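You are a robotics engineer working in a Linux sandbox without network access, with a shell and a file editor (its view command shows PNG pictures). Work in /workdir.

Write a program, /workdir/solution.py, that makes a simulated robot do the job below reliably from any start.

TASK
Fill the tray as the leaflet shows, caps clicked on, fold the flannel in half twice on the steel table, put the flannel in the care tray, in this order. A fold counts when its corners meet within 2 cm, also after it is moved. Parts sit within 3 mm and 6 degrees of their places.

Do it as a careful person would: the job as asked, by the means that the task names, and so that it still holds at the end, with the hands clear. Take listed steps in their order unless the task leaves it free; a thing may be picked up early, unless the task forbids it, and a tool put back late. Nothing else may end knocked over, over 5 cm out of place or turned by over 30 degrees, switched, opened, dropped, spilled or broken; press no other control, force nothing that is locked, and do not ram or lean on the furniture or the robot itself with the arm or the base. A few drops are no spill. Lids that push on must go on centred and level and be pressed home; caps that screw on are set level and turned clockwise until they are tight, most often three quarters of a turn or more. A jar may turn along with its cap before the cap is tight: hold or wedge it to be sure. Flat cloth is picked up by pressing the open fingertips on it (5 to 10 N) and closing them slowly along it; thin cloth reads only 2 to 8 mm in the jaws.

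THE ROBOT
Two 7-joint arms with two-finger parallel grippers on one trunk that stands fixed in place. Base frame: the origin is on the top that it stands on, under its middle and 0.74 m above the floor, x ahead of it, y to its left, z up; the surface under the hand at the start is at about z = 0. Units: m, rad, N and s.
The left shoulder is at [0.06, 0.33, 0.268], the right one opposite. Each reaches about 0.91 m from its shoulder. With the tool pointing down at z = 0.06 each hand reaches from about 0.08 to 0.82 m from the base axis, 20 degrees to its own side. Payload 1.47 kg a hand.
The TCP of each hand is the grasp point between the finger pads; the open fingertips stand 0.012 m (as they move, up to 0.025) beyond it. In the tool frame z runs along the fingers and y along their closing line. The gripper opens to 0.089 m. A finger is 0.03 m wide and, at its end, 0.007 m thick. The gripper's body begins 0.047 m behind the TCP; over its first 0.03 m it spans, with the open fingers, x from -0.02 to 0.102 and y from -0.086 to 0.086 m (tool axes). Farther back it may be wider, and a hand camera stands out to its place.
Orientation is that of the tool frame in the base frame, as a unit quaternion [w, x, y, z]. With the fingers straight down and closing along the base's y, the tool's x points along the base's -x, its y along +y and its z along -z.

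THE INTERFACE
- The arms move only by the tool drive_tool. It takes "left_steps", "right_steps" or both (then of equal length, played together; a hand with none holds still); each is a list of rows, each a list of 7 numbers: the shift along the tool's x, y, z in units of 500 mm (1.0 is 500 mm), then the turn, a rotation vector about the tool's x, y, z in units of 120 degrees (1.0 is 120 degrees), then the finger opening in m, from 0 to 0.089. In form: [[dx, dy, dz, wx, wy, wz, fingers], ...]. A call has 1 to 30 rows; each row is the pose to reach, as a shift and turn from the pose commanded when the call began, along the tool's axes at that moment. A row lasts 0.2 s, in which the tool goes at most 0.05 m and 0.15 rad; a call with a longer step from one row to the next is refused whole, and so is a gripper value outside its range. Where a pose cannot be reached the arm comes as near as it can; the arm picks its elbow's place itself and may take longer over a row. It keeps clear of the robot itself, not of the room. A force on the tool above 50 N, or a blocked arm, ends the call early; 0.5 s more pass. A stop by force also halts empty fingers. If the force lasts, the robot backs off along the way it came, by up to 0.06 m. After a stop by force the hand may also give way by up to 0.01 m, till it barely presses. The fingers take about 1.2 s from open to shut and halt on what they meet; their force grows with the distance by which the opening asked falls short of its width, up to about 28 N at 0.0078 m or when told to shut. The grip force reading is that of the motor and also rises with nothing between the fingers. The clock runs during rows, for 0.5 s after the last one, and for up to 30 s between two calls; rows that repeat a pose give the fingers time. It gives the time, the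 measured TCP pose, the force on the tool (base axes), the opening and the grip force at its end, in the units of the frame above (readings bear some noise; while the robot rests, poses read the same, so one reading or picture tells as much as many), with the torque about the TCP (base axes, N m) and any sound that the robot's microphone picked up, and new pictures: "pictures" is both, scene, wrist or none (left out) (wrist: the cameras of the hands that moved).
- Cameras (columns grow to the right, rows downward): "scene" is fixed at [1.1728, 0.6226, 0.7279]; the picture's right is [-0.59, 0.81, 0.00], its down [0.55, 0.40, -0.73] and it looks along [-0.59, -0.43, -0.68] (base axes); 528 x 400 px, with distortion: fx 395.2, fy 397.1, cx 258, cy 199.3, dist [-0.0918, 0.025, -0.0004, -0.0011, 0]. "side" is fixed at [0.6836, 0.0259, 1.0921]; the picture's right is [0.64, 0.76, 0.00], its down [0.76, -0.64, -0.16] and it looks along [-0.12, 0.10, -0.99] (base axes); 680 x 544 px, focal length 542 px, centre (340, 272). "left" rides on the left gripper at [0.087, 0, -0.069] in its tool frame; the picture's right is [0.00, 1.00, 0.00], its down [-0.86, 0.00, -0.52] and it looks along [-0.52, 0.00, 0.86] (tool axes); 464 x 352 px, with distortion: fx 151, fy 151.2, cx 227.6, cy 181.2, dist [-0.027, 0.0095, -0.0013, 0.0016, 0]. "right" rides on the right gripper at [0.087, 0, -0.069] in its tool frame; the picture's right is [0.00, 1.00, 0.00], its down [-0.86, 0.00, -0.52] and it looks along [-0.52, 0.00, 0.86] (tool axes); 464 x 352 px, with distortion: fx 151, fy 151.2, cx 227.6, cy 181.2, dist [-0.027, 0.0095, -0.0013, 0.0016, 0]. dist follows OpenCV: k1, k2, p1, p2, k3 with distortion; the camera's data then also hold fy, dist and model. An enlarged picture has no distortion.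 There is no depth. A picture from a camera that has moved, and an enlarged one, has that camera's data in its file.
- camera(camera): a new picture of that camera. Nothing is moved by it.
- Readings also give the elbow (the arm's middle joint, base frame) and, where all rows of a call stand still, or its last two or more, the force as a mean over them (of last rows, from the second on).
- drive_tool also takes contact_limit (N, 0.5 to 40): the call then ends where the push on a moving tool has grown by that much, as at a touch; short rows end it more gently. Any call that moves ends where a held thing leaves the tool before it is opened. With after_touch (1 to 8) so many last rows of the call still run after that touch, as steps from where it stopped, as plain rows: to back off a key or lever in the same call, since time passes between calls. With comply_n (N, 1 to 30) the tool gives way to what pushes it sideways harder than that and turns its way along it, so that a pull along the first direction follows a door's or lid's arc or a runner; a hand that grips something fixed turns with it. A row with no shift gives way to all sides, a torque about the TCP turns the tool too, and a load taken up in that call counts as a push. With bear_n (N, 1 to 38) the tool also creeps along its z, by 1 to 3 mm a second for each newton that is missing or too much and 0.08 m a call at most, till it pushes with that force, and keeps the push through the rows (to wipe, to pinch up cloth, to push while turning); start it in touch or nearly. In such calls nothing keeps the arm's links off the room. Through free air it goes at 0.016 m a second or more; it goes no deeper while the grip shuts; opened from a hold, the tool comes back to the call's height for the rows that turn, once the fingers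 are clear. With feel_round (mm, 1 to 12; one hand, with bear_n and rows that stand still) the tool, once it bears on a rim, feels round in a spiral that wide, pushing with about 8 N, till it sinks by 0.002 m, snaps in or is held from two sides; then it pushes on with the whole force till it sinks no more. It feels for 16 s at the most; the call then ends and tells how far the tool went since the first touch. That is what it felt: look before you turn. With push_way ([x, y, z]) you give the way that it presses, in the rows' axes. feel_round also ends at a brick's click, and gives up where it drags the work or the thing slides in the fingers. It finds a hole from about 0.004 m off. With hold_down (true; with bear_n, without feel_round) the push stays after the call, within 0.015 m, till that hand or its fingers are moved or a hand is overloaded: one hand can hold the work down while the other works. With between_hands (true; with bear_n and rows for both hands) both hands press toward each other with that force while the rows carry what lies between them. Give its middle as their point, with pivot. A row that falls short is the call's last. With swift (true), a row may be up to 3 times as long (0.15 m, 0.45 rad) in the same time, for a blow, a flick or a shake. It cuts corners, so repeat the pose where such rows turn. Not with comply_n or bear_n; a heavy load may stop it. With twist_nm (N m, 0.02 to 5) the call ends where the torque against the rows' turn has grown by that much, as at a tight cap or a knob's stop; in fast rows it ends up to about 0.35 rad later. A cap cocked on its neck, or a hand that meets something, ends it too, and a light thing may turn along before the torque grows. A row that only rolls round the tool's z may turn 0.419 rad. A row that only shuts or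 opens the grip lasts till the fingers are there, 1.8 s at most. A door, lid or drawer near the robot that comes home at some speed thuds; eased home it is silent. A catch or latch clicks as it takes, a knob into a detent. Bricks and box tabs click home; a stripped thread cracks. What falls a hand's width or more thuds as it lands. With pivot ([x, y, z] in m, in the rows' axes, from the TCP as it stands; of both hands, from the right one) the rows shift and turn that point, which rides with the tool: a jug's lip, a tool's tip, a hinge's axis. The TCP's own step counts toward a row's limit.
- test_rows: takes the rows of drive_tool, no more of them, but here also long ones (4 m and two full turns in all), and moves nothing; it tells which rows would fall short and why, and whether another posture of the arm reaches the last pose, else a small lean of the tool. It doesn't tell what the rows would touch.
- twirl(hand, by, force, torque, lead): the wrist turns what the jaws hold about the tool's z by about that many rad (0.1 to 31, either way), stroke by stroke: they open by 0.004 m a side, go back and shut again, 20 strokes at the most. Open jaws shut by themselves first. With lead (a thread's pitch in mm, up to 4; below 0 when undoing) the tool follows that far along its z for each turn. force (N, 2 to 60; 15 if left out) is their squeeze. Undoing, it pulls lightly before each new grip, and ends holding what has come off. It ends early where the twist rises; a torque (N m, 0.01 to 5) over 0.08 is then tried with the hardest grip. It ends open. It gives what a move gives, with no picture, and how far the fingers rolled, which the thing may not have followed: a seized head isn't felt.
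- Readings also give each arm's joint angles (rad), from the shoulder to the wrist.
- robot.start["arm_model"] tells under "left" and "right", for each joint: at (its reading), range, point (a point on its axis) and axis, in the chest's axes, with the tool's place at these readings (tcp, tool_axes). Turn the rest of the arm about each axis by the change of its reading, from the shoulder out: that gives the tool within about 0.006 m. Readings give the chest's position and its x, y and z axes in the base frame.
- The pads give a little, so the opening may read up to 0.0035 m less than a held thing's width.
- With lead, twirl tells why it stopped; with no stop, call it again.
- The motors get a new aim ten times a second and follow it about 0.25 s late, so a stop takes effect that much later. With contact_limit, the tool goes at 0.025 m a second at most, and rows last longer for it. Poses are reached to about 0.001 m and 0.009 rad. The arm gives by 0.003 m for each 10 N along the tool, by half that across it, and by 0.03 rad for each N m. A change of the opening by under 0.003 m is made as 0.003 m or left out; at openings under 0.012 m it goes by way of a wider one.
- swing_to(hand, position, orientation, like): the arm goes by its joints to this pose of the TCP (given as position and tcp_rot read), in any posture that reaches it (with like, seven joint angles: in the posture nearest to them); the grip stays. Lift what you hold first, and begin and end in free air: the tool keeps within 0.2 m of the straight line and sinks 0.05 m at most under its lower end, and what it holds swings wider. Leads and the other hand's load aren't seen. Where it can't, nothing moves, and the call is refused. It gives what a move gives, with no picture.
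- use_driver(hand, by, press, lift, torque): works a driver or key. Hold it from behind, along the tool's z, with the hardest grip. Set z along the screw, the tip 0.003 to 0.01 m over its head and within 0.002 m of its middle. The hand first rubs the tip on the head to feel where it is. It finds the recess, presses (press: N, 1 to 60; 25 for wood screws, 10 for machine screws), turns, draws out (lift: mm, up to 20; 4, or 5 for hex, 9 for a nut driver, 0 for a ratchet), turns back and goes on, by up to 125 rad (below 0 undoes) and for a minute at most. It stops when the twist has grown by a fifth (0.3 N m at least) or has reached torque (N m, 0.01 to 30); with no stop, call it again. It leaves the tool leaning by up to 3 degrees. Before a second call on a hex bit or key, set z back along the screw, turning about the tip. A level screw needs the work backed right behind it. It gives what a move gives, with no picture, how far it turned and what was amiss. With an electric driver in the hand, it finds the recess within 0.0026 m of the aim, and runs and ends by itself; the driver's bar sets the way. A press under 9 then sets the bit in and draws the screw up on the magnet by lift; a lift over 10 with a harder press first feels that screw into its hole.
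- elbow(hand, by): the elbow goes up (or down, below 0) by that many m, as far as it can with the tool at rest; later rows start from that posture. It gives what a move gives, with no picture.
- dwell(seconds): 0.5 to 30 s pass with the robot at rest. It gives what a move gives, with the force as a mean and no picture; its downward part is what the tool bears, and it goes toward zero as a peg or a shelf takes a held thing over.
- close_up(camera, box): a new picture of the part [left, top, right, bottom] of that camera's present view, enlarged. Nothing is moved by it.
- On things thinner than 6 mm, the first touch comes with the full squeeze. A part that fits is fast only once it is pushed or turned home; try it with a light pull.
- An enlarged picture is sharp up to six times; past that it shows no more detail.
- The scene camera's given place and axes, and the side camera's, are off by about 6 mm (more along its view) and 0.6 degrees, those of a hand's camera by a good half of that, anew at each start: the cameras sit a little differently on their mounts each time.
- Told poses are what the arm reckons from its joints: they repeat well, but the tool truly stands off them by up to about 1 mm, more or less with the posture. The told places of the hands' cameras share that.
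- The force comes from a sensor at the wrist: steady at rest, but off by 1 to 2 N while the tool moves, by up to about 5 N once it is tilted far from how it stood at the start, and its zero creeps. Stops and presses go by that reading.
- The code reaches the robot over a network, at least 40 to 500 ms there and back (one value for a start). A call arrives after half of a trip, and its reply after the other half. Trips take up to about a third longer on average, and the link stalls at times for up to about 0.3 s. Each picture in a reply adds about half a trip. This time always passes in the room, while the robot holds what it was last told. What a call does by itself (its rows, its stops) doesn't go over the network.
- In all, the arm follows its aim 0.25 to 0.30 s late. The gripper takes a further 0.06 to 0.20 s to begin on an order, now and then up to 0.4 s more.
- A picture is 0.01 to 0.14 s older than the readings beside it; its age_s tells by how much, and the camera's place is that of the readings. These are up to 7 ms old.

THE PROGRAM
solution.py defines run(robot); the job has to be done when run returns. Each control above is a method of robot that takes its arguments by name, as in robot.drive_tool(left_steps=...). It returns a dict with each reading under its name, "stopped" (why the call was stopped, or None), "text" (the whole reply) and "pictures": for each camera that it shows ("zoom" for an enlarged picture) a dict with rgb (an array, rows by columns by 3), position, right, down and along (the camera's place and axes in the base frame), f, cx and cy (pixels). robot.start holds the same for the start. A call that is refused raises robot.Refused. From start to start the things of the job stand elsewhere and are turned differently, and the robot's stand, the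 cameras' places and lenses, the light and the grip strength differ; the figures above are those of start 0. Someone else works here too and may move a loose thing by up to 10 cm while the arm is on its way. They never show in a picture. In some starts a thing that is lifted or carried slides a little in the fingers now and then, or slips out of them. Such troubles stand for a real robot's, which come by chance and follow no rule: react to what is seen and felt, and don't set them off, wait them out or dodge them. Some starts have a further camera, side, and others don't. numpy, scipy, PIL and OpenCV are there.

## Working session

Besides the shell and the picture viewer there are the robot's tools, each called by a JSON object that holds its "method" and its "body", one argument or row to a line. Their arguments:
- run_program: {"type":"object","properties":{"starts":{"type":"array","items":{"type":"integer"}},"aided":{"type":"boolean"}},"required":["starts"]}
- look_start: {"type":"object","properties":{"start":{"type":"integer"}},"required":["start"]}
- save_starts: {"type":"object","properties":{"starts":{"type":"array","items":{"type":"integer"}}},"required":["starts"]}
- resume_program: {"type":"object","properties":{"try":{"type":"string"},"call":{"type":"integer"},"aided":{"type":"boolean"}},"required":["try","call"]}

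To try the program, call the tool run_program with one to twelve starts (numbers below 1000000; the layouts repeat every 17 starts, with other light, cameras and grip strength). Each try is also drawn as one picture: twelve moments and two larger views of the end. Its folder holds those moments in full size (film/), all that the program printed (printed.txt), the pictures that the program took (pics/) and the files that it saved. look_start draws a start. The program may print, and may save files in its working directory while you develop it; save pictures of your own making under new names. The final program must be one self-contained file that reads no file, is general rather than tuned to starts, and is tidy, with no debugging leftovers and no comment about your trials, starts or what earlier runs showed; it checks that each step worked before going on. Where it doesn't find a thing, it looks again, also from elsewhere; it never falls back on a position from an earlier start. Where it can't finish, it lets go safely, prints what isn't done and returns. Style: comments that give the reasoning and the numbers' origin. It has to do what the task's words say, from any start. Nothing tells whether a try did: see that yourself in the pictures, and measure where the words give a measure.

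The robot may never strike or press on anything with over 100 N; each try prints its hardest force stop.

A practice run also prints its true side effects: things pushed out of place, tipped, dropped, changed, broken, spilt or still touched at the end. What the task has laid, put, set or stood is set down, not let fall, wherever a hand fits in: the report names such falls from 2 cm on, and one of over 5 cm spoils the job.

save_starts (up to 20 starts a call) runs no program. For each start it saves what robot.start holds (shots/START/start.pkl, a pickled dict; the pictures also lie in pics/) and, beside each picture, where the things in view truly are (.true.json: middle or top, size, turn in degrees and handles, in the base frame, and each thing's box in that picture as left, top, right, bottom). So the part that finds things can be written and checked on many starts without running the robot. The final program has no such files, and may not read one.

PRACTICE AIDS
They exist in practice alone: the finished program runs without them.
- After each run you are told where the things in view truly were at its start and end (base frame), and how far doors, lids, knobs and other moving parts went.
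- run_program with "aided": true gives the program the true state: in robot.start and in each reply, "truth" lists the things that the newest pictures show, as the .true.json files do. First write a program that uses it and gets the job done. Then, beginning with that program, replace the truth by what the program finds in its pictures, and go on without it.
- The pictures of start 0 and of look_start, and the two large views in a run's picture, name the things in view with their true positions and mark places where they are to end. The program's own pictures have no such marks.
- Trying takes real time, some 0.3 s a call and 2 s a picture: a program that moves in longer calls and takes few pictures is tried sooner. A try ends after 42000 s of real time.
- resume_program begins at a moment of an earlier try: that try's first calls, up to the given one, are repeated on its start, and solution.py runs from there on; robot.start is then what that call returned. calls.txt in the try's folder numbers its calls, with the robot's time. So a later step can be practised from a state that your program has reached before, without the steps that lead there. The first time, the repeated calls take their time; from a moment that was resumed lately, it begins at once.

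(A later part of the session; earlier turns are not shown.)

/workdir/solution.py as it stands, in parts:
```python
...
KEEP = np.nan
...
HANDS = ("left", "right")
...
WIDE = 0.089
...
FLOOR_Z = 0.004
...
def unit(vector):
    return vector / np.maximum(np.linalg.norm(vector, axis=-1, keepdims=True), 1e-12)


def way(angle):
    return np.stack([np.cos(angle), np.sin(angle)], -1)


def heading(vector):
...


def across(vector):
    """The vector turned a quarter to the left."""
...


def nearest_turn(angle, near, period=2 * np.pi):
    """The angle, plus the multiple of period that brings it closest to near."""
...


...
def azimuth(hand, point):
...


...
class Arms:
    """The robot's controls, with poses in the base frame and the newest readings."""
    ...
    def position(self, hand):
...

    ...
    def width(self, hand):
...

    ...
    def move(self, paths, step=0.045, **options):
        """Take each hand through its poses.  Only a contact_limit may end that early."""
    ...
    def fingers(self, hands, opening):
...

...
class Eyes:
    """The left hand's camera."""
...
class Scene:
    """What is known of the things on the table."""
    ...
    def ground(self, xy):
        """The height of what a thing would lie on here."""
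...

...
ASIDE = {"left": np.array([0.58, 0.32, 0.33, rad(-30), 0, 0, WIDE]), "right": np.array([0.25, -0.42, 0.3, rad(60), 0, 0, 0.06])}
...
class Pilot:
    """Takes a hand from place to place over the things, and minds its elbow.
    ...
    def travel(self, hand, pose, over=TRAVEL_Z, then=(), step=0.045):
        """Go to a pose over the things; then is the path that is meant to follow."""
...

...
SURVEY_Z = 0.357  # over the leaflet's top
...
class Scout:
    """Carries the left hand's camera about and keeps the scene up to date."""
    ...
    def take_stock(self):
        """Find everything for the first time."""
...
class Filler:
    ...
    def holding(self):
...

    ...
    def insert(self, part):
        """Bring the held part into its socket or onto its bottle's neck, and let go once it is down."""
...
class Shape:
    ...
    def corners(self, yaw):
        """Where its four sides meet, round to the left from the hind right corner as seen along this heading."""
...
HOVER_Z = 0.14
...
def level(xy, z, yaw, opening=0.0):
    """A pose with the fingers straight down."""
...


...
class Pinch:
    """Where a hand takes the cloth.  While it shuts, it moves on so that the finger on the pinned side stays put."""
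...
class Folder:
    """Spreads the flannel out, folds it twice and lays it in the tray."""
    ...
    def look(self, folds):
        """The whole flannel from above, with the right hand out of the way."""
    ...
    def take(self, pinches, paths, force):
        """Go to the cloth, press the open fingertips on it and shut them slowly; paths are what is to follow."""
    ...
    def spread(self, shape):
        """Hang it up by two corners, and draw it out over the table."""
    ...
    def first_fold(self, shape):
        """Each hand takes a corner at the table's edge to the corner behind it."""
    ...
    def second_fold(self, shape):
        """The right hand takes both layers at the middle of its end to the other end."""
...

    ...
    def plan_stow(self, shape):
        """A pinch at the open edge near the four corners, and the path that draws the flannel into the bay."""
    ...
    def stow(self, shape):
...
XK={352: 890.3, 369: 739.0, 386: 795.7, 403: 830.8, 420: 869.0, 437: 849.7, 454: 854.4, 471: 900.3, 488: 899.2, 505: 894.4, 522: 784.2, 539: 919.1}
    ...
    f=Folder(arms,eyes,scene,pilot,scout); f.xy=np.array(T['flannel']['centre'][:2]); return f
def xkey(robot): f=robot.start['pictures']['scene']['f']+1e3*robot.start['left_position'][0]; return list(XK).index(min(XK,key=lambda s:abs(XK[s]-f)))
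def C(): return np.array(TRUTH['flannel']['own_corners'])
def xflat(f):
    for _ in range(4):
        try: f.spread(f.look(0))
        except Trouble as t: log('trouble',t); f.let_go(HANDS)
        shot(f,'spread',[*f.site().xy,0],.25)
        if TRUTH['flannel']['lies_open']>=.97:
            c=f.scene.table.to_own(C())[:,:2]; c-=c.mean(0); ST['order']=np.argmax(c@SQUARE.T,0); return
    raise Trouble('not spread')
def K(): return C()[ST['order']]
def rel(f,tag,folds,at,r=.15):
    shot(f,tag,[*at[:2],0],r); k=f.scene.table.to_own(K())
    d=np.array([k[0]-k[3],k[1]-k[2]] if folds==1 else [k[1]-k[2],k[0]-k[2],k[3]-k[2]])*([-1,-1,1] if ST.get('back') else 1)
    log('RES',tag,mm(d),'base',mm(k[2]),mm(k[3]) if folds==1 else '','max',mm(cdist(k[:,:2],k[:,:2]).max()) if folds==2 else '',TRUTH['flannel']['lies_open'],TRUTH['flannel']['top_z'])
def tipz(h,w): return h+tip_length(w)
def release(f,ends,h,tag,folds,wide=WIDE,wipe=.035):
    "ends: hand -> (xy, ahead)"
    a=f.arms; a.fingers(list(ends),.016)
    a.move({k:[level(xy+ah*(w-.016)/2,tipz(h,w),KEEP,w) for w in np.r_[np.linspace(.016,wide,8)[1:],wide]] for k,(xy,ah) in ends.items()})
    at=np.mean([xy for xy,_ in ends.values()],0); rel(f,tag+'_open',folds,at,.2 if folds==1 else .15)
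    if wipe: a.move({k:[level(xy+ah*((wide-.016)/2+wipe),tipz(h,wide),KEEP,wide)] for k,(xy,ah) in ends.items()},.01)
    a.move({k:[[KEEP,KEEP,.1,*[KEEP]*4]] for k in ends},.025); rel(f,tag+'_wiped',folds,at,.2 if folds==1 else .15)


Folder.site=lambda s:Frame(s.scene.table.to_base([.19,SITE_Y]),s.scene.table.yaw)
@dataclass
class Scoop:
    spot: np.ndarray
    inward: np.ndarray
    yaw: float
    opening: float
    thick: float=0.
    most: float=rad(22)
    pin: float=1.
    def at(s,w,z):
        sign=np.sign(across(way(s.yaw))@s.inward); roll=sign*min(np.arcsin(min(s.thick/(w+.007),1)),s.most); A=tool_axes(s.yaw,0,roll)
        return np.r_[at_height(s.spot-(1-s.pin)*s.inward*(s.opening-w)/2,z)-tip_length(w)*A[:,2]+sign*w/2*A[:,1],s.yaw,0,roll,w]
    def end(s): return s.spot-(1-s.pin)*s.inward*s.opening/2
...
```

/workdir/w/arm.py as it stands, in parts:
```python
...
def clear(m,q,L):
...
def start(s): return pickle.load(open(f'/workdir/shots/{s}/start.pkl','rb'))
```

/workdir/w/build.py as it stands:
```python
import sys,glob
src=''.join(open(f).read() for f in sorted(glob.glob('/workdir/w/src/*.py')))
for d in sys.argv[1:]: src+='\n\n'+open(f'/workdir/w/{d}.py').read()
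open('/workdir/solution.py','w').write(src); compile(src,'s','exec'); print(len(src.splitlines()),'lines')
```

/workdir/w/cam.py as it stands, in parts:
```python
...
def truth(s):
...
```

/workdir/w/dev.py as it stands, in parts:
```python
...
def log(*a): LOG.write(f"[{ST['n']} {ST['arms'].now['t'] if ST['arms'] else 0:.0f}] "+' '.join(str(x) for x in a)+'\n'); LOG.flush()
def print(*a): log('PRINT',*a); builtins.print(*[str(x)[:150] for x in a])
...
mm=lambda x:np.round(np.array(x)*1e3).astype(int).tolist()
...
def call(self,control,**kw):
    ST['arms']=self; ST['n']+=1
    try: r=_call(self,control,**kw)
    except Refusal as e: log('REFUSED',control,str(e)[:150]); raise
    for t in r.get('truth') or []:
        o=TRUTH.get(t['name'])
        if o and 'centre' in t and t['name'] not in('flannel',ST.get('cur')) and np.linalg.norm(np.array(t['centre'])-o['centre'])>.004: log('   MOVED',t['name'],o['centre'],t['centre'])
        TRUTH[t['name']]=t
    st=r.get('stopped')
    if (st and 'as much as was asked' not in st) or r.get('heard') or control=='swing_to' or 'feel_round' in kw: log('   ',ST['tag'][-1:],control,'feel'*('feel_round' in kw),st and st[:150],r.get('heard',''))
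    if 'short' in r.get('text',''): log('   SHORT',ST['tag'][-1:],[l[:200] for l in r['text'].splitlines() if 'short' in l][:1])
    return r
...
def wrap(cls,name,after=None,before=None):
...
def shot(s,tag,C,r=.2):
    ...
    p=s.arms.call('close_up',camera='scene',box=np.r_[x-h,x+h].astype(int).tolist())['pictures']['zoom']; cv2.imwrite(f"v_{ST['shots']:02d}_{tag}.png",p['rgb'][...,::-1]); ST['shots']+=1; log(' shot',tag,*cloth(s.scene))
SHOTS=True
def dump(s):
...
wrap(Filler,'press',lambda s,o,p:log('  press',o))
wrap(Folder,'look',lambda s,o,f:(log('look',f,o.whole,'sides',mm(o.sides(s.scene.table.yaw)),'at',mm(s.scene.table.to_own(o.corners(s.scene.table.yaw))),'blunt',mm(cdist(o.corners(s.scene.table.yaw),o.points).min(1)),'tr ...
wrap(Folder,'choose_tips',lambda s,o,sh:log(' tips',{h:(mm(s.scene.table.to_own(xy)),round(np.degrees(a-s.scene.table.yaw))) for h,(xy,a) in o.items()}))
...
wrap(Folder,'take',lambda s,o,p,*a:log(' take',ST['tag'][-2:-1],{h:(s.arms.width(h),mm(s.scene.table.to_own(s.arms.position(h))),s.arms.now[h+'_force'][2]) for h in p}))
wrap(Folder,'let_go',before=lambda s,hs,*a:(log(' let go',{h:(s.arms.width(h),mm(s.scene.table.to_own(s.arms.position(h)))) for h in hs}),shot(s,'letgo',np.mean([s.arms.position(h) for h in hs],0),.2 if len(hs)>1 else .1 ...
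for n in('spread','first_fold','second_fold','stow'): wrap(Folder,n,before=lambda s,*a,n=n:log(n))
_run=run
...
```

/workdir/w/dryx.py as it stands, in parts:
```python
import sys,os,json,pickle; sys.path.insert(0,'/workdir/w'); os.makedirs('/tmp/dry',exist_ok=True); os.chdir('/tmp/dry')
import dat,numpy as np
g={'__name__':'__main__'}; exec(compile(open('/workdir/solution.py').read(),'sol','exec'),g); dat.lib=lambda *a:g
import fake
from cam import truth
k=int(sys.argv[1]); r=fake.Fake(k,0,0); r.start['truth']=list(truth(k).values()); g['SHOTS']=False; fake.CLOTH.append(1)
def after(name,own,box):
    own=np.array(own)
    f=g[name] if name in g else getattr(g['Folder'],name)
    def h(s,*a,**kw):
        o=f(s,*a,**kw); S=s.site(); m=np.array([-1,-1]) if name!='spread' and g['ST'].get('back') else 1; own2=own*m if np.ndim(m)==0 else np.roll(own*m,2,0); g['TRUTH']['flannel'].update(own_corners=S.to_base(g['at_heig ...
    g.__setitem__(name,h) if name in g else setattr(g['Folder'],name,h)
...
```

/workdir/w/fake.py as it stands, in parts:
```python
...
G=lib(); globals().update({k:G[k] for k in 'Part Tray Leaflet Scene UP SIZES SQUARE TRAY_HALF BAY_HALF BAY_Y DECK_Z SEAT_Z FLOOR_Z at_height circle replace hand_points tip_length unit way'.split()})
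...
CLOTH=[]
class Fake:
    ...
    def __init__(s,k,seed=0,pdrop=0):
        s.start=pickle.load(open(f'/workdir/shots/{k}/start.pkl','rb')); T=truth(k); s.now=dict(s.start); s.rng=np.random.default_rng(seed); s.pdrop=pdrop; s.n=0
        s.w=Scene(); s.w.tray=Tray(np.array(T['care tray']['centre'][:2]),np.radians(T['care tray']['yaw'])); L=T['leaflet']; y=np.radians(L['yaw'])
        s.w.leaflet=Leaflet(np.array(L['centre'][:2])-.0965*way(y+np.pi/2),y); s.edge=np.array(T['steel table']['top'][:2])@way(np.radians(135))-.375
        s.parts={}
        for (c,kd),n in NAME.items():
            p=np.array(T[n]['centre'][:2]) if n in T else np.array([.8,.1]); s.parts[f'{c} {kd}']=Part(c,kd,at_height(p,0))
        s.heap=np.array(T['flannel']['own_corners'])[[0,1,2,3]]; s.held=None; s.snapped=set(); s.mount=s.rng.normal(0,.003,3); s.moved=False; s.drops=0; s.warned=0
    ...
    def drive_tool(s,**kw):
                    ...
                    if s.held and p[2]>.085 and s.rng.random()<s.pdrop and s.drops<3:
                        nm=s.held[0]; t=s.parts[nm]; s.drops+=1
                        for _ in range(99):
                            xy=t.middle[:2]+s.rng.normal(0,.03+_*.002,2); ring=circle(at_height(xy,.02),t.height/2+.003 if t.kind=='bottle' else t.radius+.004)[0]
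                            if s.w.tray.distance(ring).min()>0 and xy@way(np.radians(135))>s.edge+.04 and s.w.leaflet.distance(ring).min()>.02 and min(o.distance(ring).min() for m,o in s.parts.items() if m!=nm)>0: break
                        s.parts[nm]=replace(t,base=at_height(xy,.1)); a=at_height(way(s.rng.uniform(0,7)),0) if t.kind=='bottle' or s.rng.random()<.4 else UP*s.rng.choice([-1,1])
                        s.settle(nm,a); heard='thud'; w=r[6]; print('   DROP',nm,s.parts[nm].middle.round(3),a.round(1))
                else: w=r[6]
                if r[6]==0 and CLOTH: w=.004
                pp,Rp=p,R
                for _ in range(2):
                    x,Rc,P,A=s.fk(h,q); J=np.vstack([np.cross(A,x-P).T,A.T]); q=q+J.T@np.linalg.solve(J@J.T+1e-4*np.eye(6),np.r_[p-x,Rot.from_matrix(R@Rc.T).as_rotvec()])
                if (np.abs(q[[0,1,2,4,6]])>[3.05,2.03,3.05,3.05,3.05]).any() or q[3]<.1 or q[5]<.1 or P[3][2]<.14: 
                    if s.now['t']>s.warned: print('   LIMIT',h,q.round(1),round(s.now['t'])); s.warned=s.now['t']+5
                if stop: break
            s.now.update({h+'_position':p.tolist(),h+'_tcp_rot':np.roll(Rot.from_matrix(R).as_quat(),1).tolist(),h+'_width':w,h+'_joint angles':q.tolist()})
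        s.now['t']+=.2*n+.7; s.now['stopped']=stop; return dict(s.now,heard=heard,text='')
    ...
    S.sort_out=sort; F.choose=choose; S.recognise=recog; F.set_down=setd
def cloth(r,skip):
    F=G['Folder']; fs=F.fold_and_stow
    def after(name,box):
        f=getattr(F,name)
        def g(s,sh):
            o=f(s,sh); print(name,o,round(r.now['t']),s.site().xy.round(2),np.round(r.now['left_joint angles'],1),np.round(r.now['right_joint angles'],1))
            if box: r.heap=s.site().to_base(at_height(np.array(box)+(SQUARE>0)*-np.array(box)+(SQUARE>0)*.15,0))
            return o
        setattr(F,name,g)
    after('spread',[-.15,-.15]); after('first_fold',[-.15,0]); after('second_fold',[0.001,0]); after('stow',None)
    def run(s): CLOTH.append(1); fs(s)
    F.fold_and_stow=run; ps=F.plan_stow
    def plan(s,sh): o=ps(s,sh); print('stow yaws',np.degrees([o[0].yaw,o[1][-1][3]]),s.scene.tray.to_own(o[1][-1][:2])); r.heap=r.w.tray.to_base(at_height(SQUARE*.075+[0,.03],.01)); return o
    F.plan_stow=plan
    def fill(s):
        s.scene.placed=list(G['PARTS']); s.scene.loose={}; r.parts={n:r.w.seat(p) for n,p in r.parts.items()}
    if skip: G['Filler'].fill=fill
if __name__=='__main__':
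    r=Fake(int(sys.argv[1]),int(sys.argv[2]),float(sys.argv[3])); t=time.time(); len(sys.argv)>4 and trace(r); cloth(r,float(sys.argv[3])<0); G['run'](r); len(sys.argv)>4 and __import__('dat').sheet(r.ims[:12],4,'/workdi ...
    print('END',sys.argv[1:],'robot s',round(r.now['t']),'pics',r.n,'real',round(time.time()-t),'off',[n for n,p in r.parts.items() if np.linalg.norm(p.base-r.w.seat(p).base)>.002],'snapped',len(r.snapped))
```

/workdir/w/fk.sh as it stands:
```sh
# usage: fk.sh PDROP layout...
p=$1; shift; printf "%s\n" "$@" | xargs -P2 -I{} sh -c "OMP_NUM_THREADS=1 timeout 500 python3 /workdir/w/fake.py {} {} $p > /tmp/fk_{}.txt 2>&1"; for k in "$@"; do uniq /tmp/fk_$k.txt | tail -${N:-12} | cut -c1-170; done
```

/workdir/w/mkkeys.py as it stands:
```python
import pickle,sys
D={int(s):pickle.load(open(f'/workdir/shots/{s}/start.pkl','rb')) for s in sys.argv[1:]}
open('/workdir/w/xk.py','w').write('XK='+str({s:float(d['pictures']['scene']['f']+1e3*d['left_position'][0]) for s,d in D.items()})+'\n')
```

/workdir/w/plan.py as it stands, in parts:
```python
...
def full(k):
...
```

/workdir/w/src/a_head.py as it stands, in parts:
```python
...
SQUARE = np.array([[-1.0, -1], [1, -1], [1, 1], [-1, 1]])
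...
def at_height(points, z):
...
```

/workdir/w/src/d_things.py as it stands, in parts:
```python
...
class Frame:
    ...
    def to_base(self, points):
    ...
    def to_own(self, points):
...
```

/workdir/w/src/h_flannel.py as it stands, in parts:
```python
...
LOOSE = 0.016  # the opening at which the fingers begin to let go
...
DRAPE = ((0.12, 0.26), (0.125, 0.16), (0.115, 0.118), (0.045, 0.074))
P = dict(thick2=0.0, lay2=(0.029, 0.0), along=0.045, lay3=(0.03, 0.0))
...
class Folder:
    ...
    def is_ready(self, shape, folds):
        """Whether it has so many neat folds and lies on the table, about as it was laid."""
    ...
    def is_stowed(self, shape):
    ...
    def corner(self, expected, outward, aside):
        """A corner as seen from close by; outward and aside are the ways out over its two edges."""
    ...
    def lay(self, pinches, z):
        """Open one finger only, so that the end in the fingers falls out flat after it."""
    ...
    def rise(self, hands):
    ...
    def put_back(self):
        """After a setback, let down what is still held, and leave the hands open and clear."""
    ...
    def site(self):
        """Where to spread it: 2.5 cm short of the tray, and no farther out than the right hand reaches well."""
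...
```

View /workdir/start0/pics/000_scene.png

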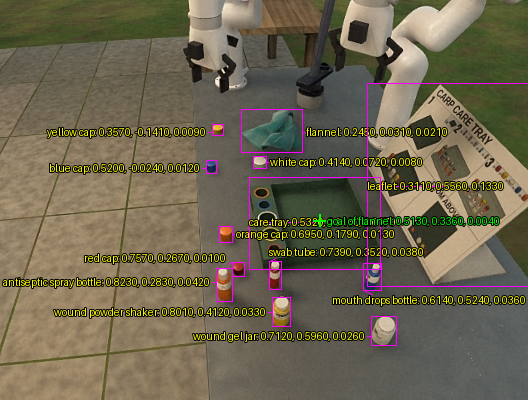

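```bash
cd /workdir; python3 - <<'E'
p='/workdir/w/fake.py'; s=open(p).read()
s=s.replace("if r[6]==0 and CLOTH: w=.004","if r[6]==0 and CLOTH: w=.012")
a=s.index("def cloth(r,skip):"); b=s.index("    def fill(s):")
s=s[:a]+'''def cloth(r,skip):
    F=G['Folder']; fs=F.fold_and_stow
    def after(name,lo,hi):
        f=getattr(F,name)
        def g(s,sh):
            o=f(s,sh); print(name,o,round(r.now['t']),s.scene.table.to_own(s.site().xy).round(2),np.round(r.now['left_joint angles'],1),np.round(r.now['right_joint angles'],1))
            r.heap=s.site().to_base(at_height(np.where(SQUARE>0,hi,lo),.008)) if lo else r.w.tray.to_base(at_height(SQUARE*.075+[0,.03],.014))
            return o
        setattr(F,name,g)
    after('spread',[-.15,-.17],[.15,.13]); after('first_fold',[-.15,-.175],[.15,-.025]); after('second_fold',[-.17,-.175],[-.02,-.025]); after('stow',None,None)
    def run(s): CLOTH.append(1); fs(s)
    F.fold_and_stow=run; ps=F.plan_stow; gp=F.gap; gaps=[]
    def gap(s,p): gaps.append(gp(s,p)); return gaps[-1]
    F.gap=gap; hv=F.hover
    def hover(s,*a): print('   gaps',np.round(np.array(gaps[-4:])*1e3),[round(np.degrees(p.yaw-s.scene.table.yaw)) for p in a[0].values()]); gaps.clear(); hv(s,*a)
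    F.hover=hover
    def plan(s,*a): o=ps(s,*a); o and len(gaps)>3 and r.now['left_position'][2]<.14 and print('   stow yaws',np.degrees(np.array([o[0].yaw,o[2].yaw])-s.scene.table.yaw).round()); return o
    F.plan_stow=plan
'''+s[b:]
s=s.replace("T=truth(k); s.now","T=__import__('plan').full(k); s.now")
open(p,'w').write(s)
E
cat w/fk.sh; cd w; nproc; for k in 2 15 9 13 12; do (python3 fake.py $k 0 -1 > /tmp/f$k.txt 2>&1 &) ; done; sleep 100; for k in 2 15 9 13 12; do echo "== $k"; cut -c1-150 /tmp/f$k.txt | head -24; done
```

```text
# usage: fk.sh PDROP layout...
p=$1; shift; printf "%s\n" "$@" | xargs -P2 -I{} sh -c "OMP_NUM_THREADS=1 timeout 500 python3 /workdir/w/fake.py {} {} $p > /tmp/fk_{}.txt 2>&1"; for k in "$@"; do uniq /tmp/fk_$k.txt | tail -${N:-12} | cut -c1-170; done
2
== 2
   gaps [-2.  1. 12.] [-11, -63]
spread None 100 [0.16 0.2 ] [ 1.   0.4 -0.3  1.9  0.2  0.9 -0.9] [-0.2 -0.8  0.7  3.   0.6  1.  -0. ]
   gaps [4. 4.] [0, 0]
first_fold True 137 [0.16 0.2 ] [ 0.7  0.5  0.1  1.7 -0.1  0.9  1.6] [ 0.5 -0.6 -0.3  2.9 -0.2  0.8 -0.3]
   gaps [24.] [-90]
second_fold True 168 [0.16 0.2 ] [ 1.   0.5  0.2  1.7 -0.1  0.9  0.5] [ 0.3 -0.8 -0.7  2.3 -0.5  1.5 -0.6]
   gaps [   23.    15.     8. -1000.] [-90]
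   stow yaws [ -90. -171.]
stow True 203 [0.16 0.2 ] [-0.  -0.2  0.4  2.6  0.1  0.7 -1.9] [ 0.3 -0.8 -0.7  2.3 -0.5  1.5 -0.6]
END ['2', '0', '-1'] robot s 209 pics 37 real 40 off [] snapped 0
== 15
   gaps [24. 24.] [39, -16]
spread None 103 [0.18 0.21] [ 1.2  0.5 -0.5  1.9  0.3  0.9 -1.1] [-0.  -0.7  0.5  2.9  0.4  0.9  0.1]
   gaps [17.  5.] [0, 0]
first_fold True 140 [0.18 0.21] [ 0.9  0.5 -0.2  1.7  0.1  0.9  1.5] [ 0.6 -0.5 -0.2  2.9 -0.2  0.8 -0.3]
   gaps [24.] [-90]
second_fold True 172 [0.18 0.21] [ 1.3  0.5 -0.1  1.8  0.1  0.9  0.3] [ 0.3 -0.8 -0.7  2.3 -0.5  1.5 -0.6]
   gaps [-1000.    15.     8.    12.] [-90]
   stow yaws [ -90. -173.]
stow True 206 [0.18 0.2 ] [ 0.4 -0.3 -0.2  2.7 -0.1  0.7 -2. ] [ 0.3 -0.8 -0.7  2.3 -0.5  1.5 -0.6]
END ['15', '0', '-1'] robot s 213 pics 37 real 38 off [] snapped 0
== 9
   gaps [24. 24.] [28, -26]
spread None 103 [0.24 0.2 ] [ 1.5  0.4 -0.9  2.   0.5  0.9 -1.3] [ 0.  -0.5  0.7  2.8  0.4  0.8  0.4]
   gaps [24.  5.] [0, 0]
first_fold True 142 [0.24 0.2 ] [ 0.1  0.4  0.7  1.9 -0.3  0.9  1.7] [ 0.7 -0.3 -0.1  2.7 -0.   0.7 -0.2]
   gaps [24.] [-90]
second_fold True 174 [0.24 0.2 ] [ 0.5  0.3  0.7  2.1 -0.3  0.8  0.5] [ 0.3 -0.8 -0.7  2.3 -0.5  1.5 -0.6]
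   gaps [23. 15.  8. 12.] [-90]
   stow yaws [-90.  90.]
stow True 212 [0.24 0.2 ] [-0.1  0.1 -0.1  2.3  0.   0.7  2.1] [ 0.3 -0.8 -0.7  2.3 -0.5  1.5 -0.6]
END ['9', '0', '-1'] robot s 218 pics 36 real 39 off [] snapped 0
== 13
   gaps [24. 24.] [-13, -64]
spread None 99 [0.18 0.2 ] [ 0.3  0.6  0.5  1.6 -0.3  1.  -0.7] [-0.4 -0.6  0.8  2.8  0.6  0.9 -0.2]
   gaps [24.  5.] [0, 0]
first_fold True 137 [0.18 0.2 ] [ 0.7  0.7  0.1  1.4 -0.1  1.   1.6] [ 0.6 -0.4 -0.4  2.8 -0.2  0.7 -0.4]
   gaps [24.] [-90]
second_fold True 169 [0.18 0.2 ] [ 1.   0.6  0.2  1.5 -0.2  1.   0.4] [ 0.3 -0.8 -0.7  2.3 -0.5  1.5 -0.6]
   gaps [23. 15.  8. 12.] [-90]
   stow yaws [-90. -97.]
stow True 204 [0.18 0.2 ] [ 0.   0.2  0.4  2.1 -0.1  0.8 -0.4] [ 0.3 -0.8 -0.7  2.3 -0.5  1.5 -0.6]
END ['13', '0', '-1'] robot s 208 pics 37 real 39 off [] snapped 0
== 12
   gaps [24. 24.] [25, -30]
spread None 103 [0.24 0.21] [ 0.9  0.4 -0.3  1.8  0.2  0.9 -1.1] [-0.2 -0.5  0.8  2.7  0.5  0.8  0.1]
   gaps [24.  6.] [0, 0]
first_fold True 138 [0.24 0.21] [ 0.6  0.5  0.1  1.7 -0.   0.9  1.5] [ 0.7 -0.3 -0.2  2.7 -0.1  0.7 -0.3]
   gaps [24.] [-90]
second_fold True 170 [0.24 0.21] [ 1.   0.4  0.1  1.9 -0.1  0.9  0.3] [ 0.3 -0.8 -0.7  2.3 -0.5  1.5 -0.6]
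   gaps [23. 15.  8. 12.] [-90]
   stow yaws [-90.  90.]
stow True 206 [0.24 0.21] [-0.1  0.2 -0.   2.2  0.   0.8  2.2] [ 0.3 -0.8 -0.7  2.3 -0.5  1.5 -0.6]
END ['12', '0', '-1'] robot s 213 pics 36 real 40 off [] snapped 0
```

```bash
cd /workdir; python3 - <<'E'
p='/workdir/w/dev.py'; s=open(p).read()
a=s.index("wrap(Folder,'let_go'"); b=s.index("for n in('spread','first_fold'")
s=s[:a]+'''def gaps(s):
    "corner offsets from the bottom corner, in the frame (outward, aside) of the stack or the table"
    t=TRUTH.get('flannel')
    if not t: return ''
    k=s.scene.table.to_own(t['own_corners'])
    if cdist(k[:,:2],k[:,:2]).max()<.08:
        o=unit(k[:,:2].mean(0)-s.scene.table.to_own(t['centre'])[:2]); o=way(nearest_turn(heading(o)-np.pi/4,0)); o=way(nearest_turn(s.scene.tray.yaw-s.scene.table.yaw if s.scene.ground(t['centre'][:2]) else 0,heading(o),np.pi/2))
        k=k[ST['order']][[2,1,0,3]] if 'order' in ST else k[np.argsort(k[:,2])]; d=k[1:]-k[0]
        return f"STACK {mm(np.c_[d[:,:2]@o,d[:,:2]@across(o),d[:,2]])} max {mm(cdist(k[:,:2],k[:,:2]).max())} base {mm(k[0])}"
    if 'order' in ST and t['lies_open']<.6: k=k[ST['order']]; return f"STRIP {mm(np.array([k[0]-k[3],k[1]-k[2]])*[-1,-1,1])} base {mm(k[2])}"
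    return ''
def order(s):
    if 'flannel' in TRUTH: c=s.scene.table.to_own(TRUTH['flannel']['own_corners'])[:,:2]; ST['order']=np.roll(np.argmax((c-c.mean(0))@SQUARE.T,0),2)
wrap(Folder,'lay',lambda s,o,ps,z:(shot(s,'laid',[*np.mean([p.spot for p in ps.values()],0),0],.2 if len(ps)>1 else .15),log(' RES',ST['tag'][-2:-1],gaps(s))),
     lambda s,ps,z:(log(' lay',{h:(s.arms.width(h),mm(s.scene.table.to_own(s.arms.position(h)))) for h in ps}),len(ps)==1 and shot(s,'over',s.arms.position('left')*[1,1,0],.15)))
wrap(Folder,'put_back',before=lambda s:(log(' put_back',list(s.taken),[s.arms.width(h) for h in HANDS]),shot(s,'setback',[*s.site().xy,.1],.3)))
wrap(Folder,'corner',lambda s,o,e,*a:log(' corner',mm(s.scene.table.to_own(e)),'->',mm(s.scene.table.to_own(o))))
wrap(Folder,'first_fold',before=lambda s,*a:order(s))
'''+s[b:]
s=s.replace("    ST['arms']=self; ST['n']+=1\n","    ST['arms']=self; ST['n']+=1\n    if self.now['t']>CAP: raise RuntimeError('time cap')\n").replace("SHOTS=True","SHOTS=True; CAP=1000")
s=s.replace("'truth',*cloth(s.scene)),dump(s))","'truth',*cloth(s.scene),gaps(s)),dump(s))")
open(p,'w').write(s)
open('/workdir/w/x3.py','w').write('''CAP=430
def xkey(robot): f=robot.start['pictures']['scene']['f']+1e3*robot.start['left_position'][0]; return list(XK).index(min(XK,key=lambda s:abs(XK[s]-f)))
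LAY=[(.03,0),(.014,.008),(.015,-.012)]
def geometry(f):
    c=f.look(2).corners(f.scene.table.yaw); return c,unit(c[0]+c[3]-c[1]-c[2])
def xmove(f):
    c,out=geometry(f); aside=across(out); log('MOVE',P['along'],P['lay3']); z=P['lay3'][0]
    p,path,_=f.plan_stow(c[0],out); f.hover({'left':p},{'left':path[:3]}); p,path,_=f.plan_stow(f.corner(c[0],out,aside),out)
    drawn=-way(f.scene.table.yaw); end=f.site().to_base([-.06,-.07])+.022*drawn+(.075-P['along'])*across(drawn)
    l=Pinch(end,nearest_turn(heading(across(drawn)),p.yaw),.064,-drawn,P['lay3'][1],LOOSE)
    path=path[:2]+[level(end-b*drawn,h-FLOOR_Z,l.yaw) for b,h in ((.12,.18),*DRAPE[1:])]+[l.holding(z)]
    f.take({'left':p},{'left':path},10,.006); f.arms.move({'left':path[1:]},.025); f.lay({'left':l},z); f.xy=f.site().to_base([-.06,-.07])
def xroll(f,z,back):
    c,out=geometry(f); k=np.array(TRUTH['flannel']['own_corners'])[ST['order']][:,:2]; d=(k[1]+k[2]-k[0]-k[3])@out/2; d=np.copysign(np.clip(abs(d),.006,.014),d)
    xy=(c[1]+c[2])/2+back*out-d/2*out; yaw=nearest_turn(heading(across(out)),azimuth('left',xy)); log('ROLL',z,back,mm(d))
    f.pilot.travel('left',level(xy,.09,yaw),HOVER_Z); f.arms.fingers(['left'],0); f.arms.move({'left':[level(xy,z+.025,yaw)]},.01); f.arms.move({'left':[level(xy+d*out,z+.025,yaw)]*3},.004)
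    shot(f,'roll',[*xy,0],.13); log('  force',f.arms.now['left_force']); f.rise(['left']); shot(f,'rolled',[*xy,0],.13); log(' RES roll',gaps(f))
def _run(robot):
    i=xkey(robot); arms,scene=Arms(robot),Scene(); eyes,pilot=Eyes(arms),Pilot(arms,scene); scout=Scout(arms,eyes,scene,pilot); ST['arms']=arms; f=Folder(arms,eyes,scene,pilot,scout)
    P.update(thick2=[0,.005][i%2],lay2=[(.029,0),(.016,-.012)][i//2%2],along=[.045,.07][(i+i//4)%2]); log('VAR',i,P)
    arms.move({"left": [[KEEP, KEEP, SURVEY_Z + 0.02, KEEP, KEEP, KEEP, WIDE]],"right": [[KEEP, KEEP, ASIDE["right"][2], KEEP, KEEP, KEEP, KEEP]]})
    arms.move({"right": [ASIDE["right"]]}); scout.take_stock(); f.xy=(scene.cloth.mins+scene.cloth.maxes)/2
    try:
        for _ in range(5):
            try:
                sh=f.look(0); log('ready',f.is_ready(sh,0))
                if f.is_ready(sh,0): break
                f.spread(sh)
            except Trouble as t: print('setback',t); f.put_back()
        else: return
        assert f.first_fold(sh); sh=f.look(1); log('ready',f.is_ready(sh,1)); assert f.second_fold(sh)
        xroll(f,[.026,.03,.022][i%3],[.025,.035][i//6])
        for j in range(3):
            P['lay3']=LAY[(i+j)%3]
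            if arms.now['t']<330: xmove(f)
        P['lay3']=LAY[(i+i//3)%3]; log('STOW',P); assert f.stow(f.look(2)); log('stowed',f.is_stowed(f.look(2)))
    except Trouble as t: print('trouble',t); f.put_back()
''')
open('/workdir/w/dryx.py','w').write('''import sys,os,json,pickle; sys.path.insert(0,'/workdir/w'); os.makedirs('/tmp/dry',exist_ok=True); os.chdir('/tmp/dry')
import dat,numpy as np
g={'__name__':'__main__'}; exec(compile(open('/workdir/solution.py').read(),'sol','exec'),g); dat.lib=lambda *a:g
import fake
from cam import truth
k=int(sys.argv[1]); r=fake.Fake(k,0,0); r.start['truth']=list(truth(k).values()); g['SHOTS']=False; fake.CLOTH.append(1); fake.cloth(r,0)
xm=g['xmove']
def xmove(f): xm(f); r.heap=f.site().to_base(g['at_height'](g['SQUARE']*.075+[-.06,-.07],.008))
g['xmove']=xmove
g['run'](r); print(r.now['t'])
''')
E
python3 w/mkkeys.py 369 386 403 437 454 471 342 359 376 355 372 389; python3 w/build.py dev xk x3; python3 w/dryx.py 342 | cut -c1-150; tail -30 /tmp/dry/log.txt | cut -c1-200
```

```text
2060 lines
   gaps [-2.  1. 11.] [-8, -62]
spread None 89 [0.16 0.21] [ 1.   0.4 -0.3  1.9  0.2  0.9 -0.9] [-0.3 -0.9  0.8  2.9  0.7  1.  -0.1]
   gaps [5. 5.] [0, 0]
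first_fold True 125 [0.16 0.21] [ 0.7  0.5  0.1  1.7 -0.1  0.9  1.6] [ 0.5 -0.6 -0.3  2.9 -0.2  0.8 -0.3]
   gaps [24.] [-90]
second_fold True 157 [0.16 0.21] [0.9 0.5 0.2 1.8 0.  0.8 0.3] [ 0.3 -0.8 -0.7  2.3 -0.5  1.5 -0.6]
   gaps [   23.    19.    23. -1000.] [-90]
   stow yaws [ -90. -171.]
   gaps [-1000.    10.    23. -1000.] [-90]
   stow yaws [-90.   9.]
   gaps [   23.    20. -1000. -1000.] [-90]
   stow yaws [ -90. -171.]
   gaps [   23.    20. -1000. -1000.] [-90]
   stow yaws [ -90. -171.]
stow True 282 [0.16 0.21] [-0.3 -0.1  0.6  2.4 -0.   0.9 -1.9] [ 0.3 -0.8 -0.7  2.3 -0.5  1.5 -0.6]
288.9000000000003
[91 169]  RES roll STRIP [[-181, -184, 29], [62, -132, 0]] base [137, 32, 3]
[94 173] look 2 True sides [148, 148, 149, 149] at [[-7, 31], [141, 31], [141, 179], [-7, 180]] blunt [2, 2, 2, 2] truth [[76, 165, 3], [181, 188, 3], [318, 216, 32], [137, 32, 3]] 0.38 0.053 STRIP [[
[94 173] MOVE 0.07 (0.03, 0)
[96 176]  corner [-7, 31] -> [-9, 30]
[101 186]  take [] {'left': (0.012, [68, 100, 75], 0.0)}
[102 190]  lay {'left': (0.012, [80, 130, 55])}
[105 195]  RES [] STRIP [[-181, -184, 29], [62, -132, 0]] base [137, 32, 3]
[108 199] look 2 True sides [148, 148, 149, 148] at [[28, 61], [176, 61], [176, 209], [28, 209]] blunt [2, 2, 2, 2] truth [[76, 165, 3], [181, 188, 3], [318, 216, 32], [137, 32, 3]] 0.38 0.053 STRIP [
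[108 199] MOVE 0.07 (0.014, 0.008)
[110 201]  corner [28, 61] -> [27, 60]
[115 212]  take [] {'left': (0.012, [104, 130, 75], 0.0)}
[116 216]  lay {'left': (0.012, [71, 130, 37])}
[119 221]  RES [] STRIP [[-181, -184, 29], [62, -132, 0]] base [137, 32, 3]
[122 225] look 2 True sides [148, 148, 149, 148] at [[28, 61], [176, 61], [176, 209], [28, 209]] blunt [2, 2, 2, 2] truth [[76, 165, 3], [181, 188, 3], [318, 216, 32], [137, 32, 3]] 0.38 0.053 STRIP [
[122 225] MOVE 0.07 (0.015, -0.012)
[124 227]  corner [28, 61] -> [27, 60]
[129 238]  take [] {'left': (0.012, [104, 130, 75], 0.0)}
[130 242]  lay {'left': (0.012, [89, 130, 38])}
[133 247]  RES [] STRIP [[-181, -184, 29], [62, -132, 0]] base [137, 32, 3]
[133 247] STOW {'thick2': 0, 'lay2': (0.016, -0.012), 'along': 0.07, 'lay3': (0.015, -0.012)}
[136 251] look 2 True sides [148, 148, 149, 148] at [[28, 61], [176, 61], [176, 209], [28, 209]] blunt [2, 2, 2, 2] truth [[76, 165, 3], [181, 188, 3], [318, 216, 32], [137, 32, 3]] 0.38 0.053 STRIP [
[136 251] stow
[139 256]     ['stow'] swing_to  None 
[141 259]  corner [28, 61] -> [27, 60]
[146 270]  take ['stow'] {'left': (0.012, [104, 130, 75], 0.0)}
[148 278]  lay {'left': (0.012, [458, 277, 42])}
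[151 282]  RES ['stow'] STRIP [[-181, -184, 29], [62, -132, 0]] base [137, 32, 3]
[154 289] look 2 True sides [153, 153, 154, 153] at [[399, 178], [550, 202], [526, 353], [375, 329]] blunt [2, 2, 2, 2] truth [[76, 165, 3], [181, 188, 3], [318, 216, 32], [137, 32, 3]] 0.38 0.053 STR
[154 289] stowed True
[154 289] END
```

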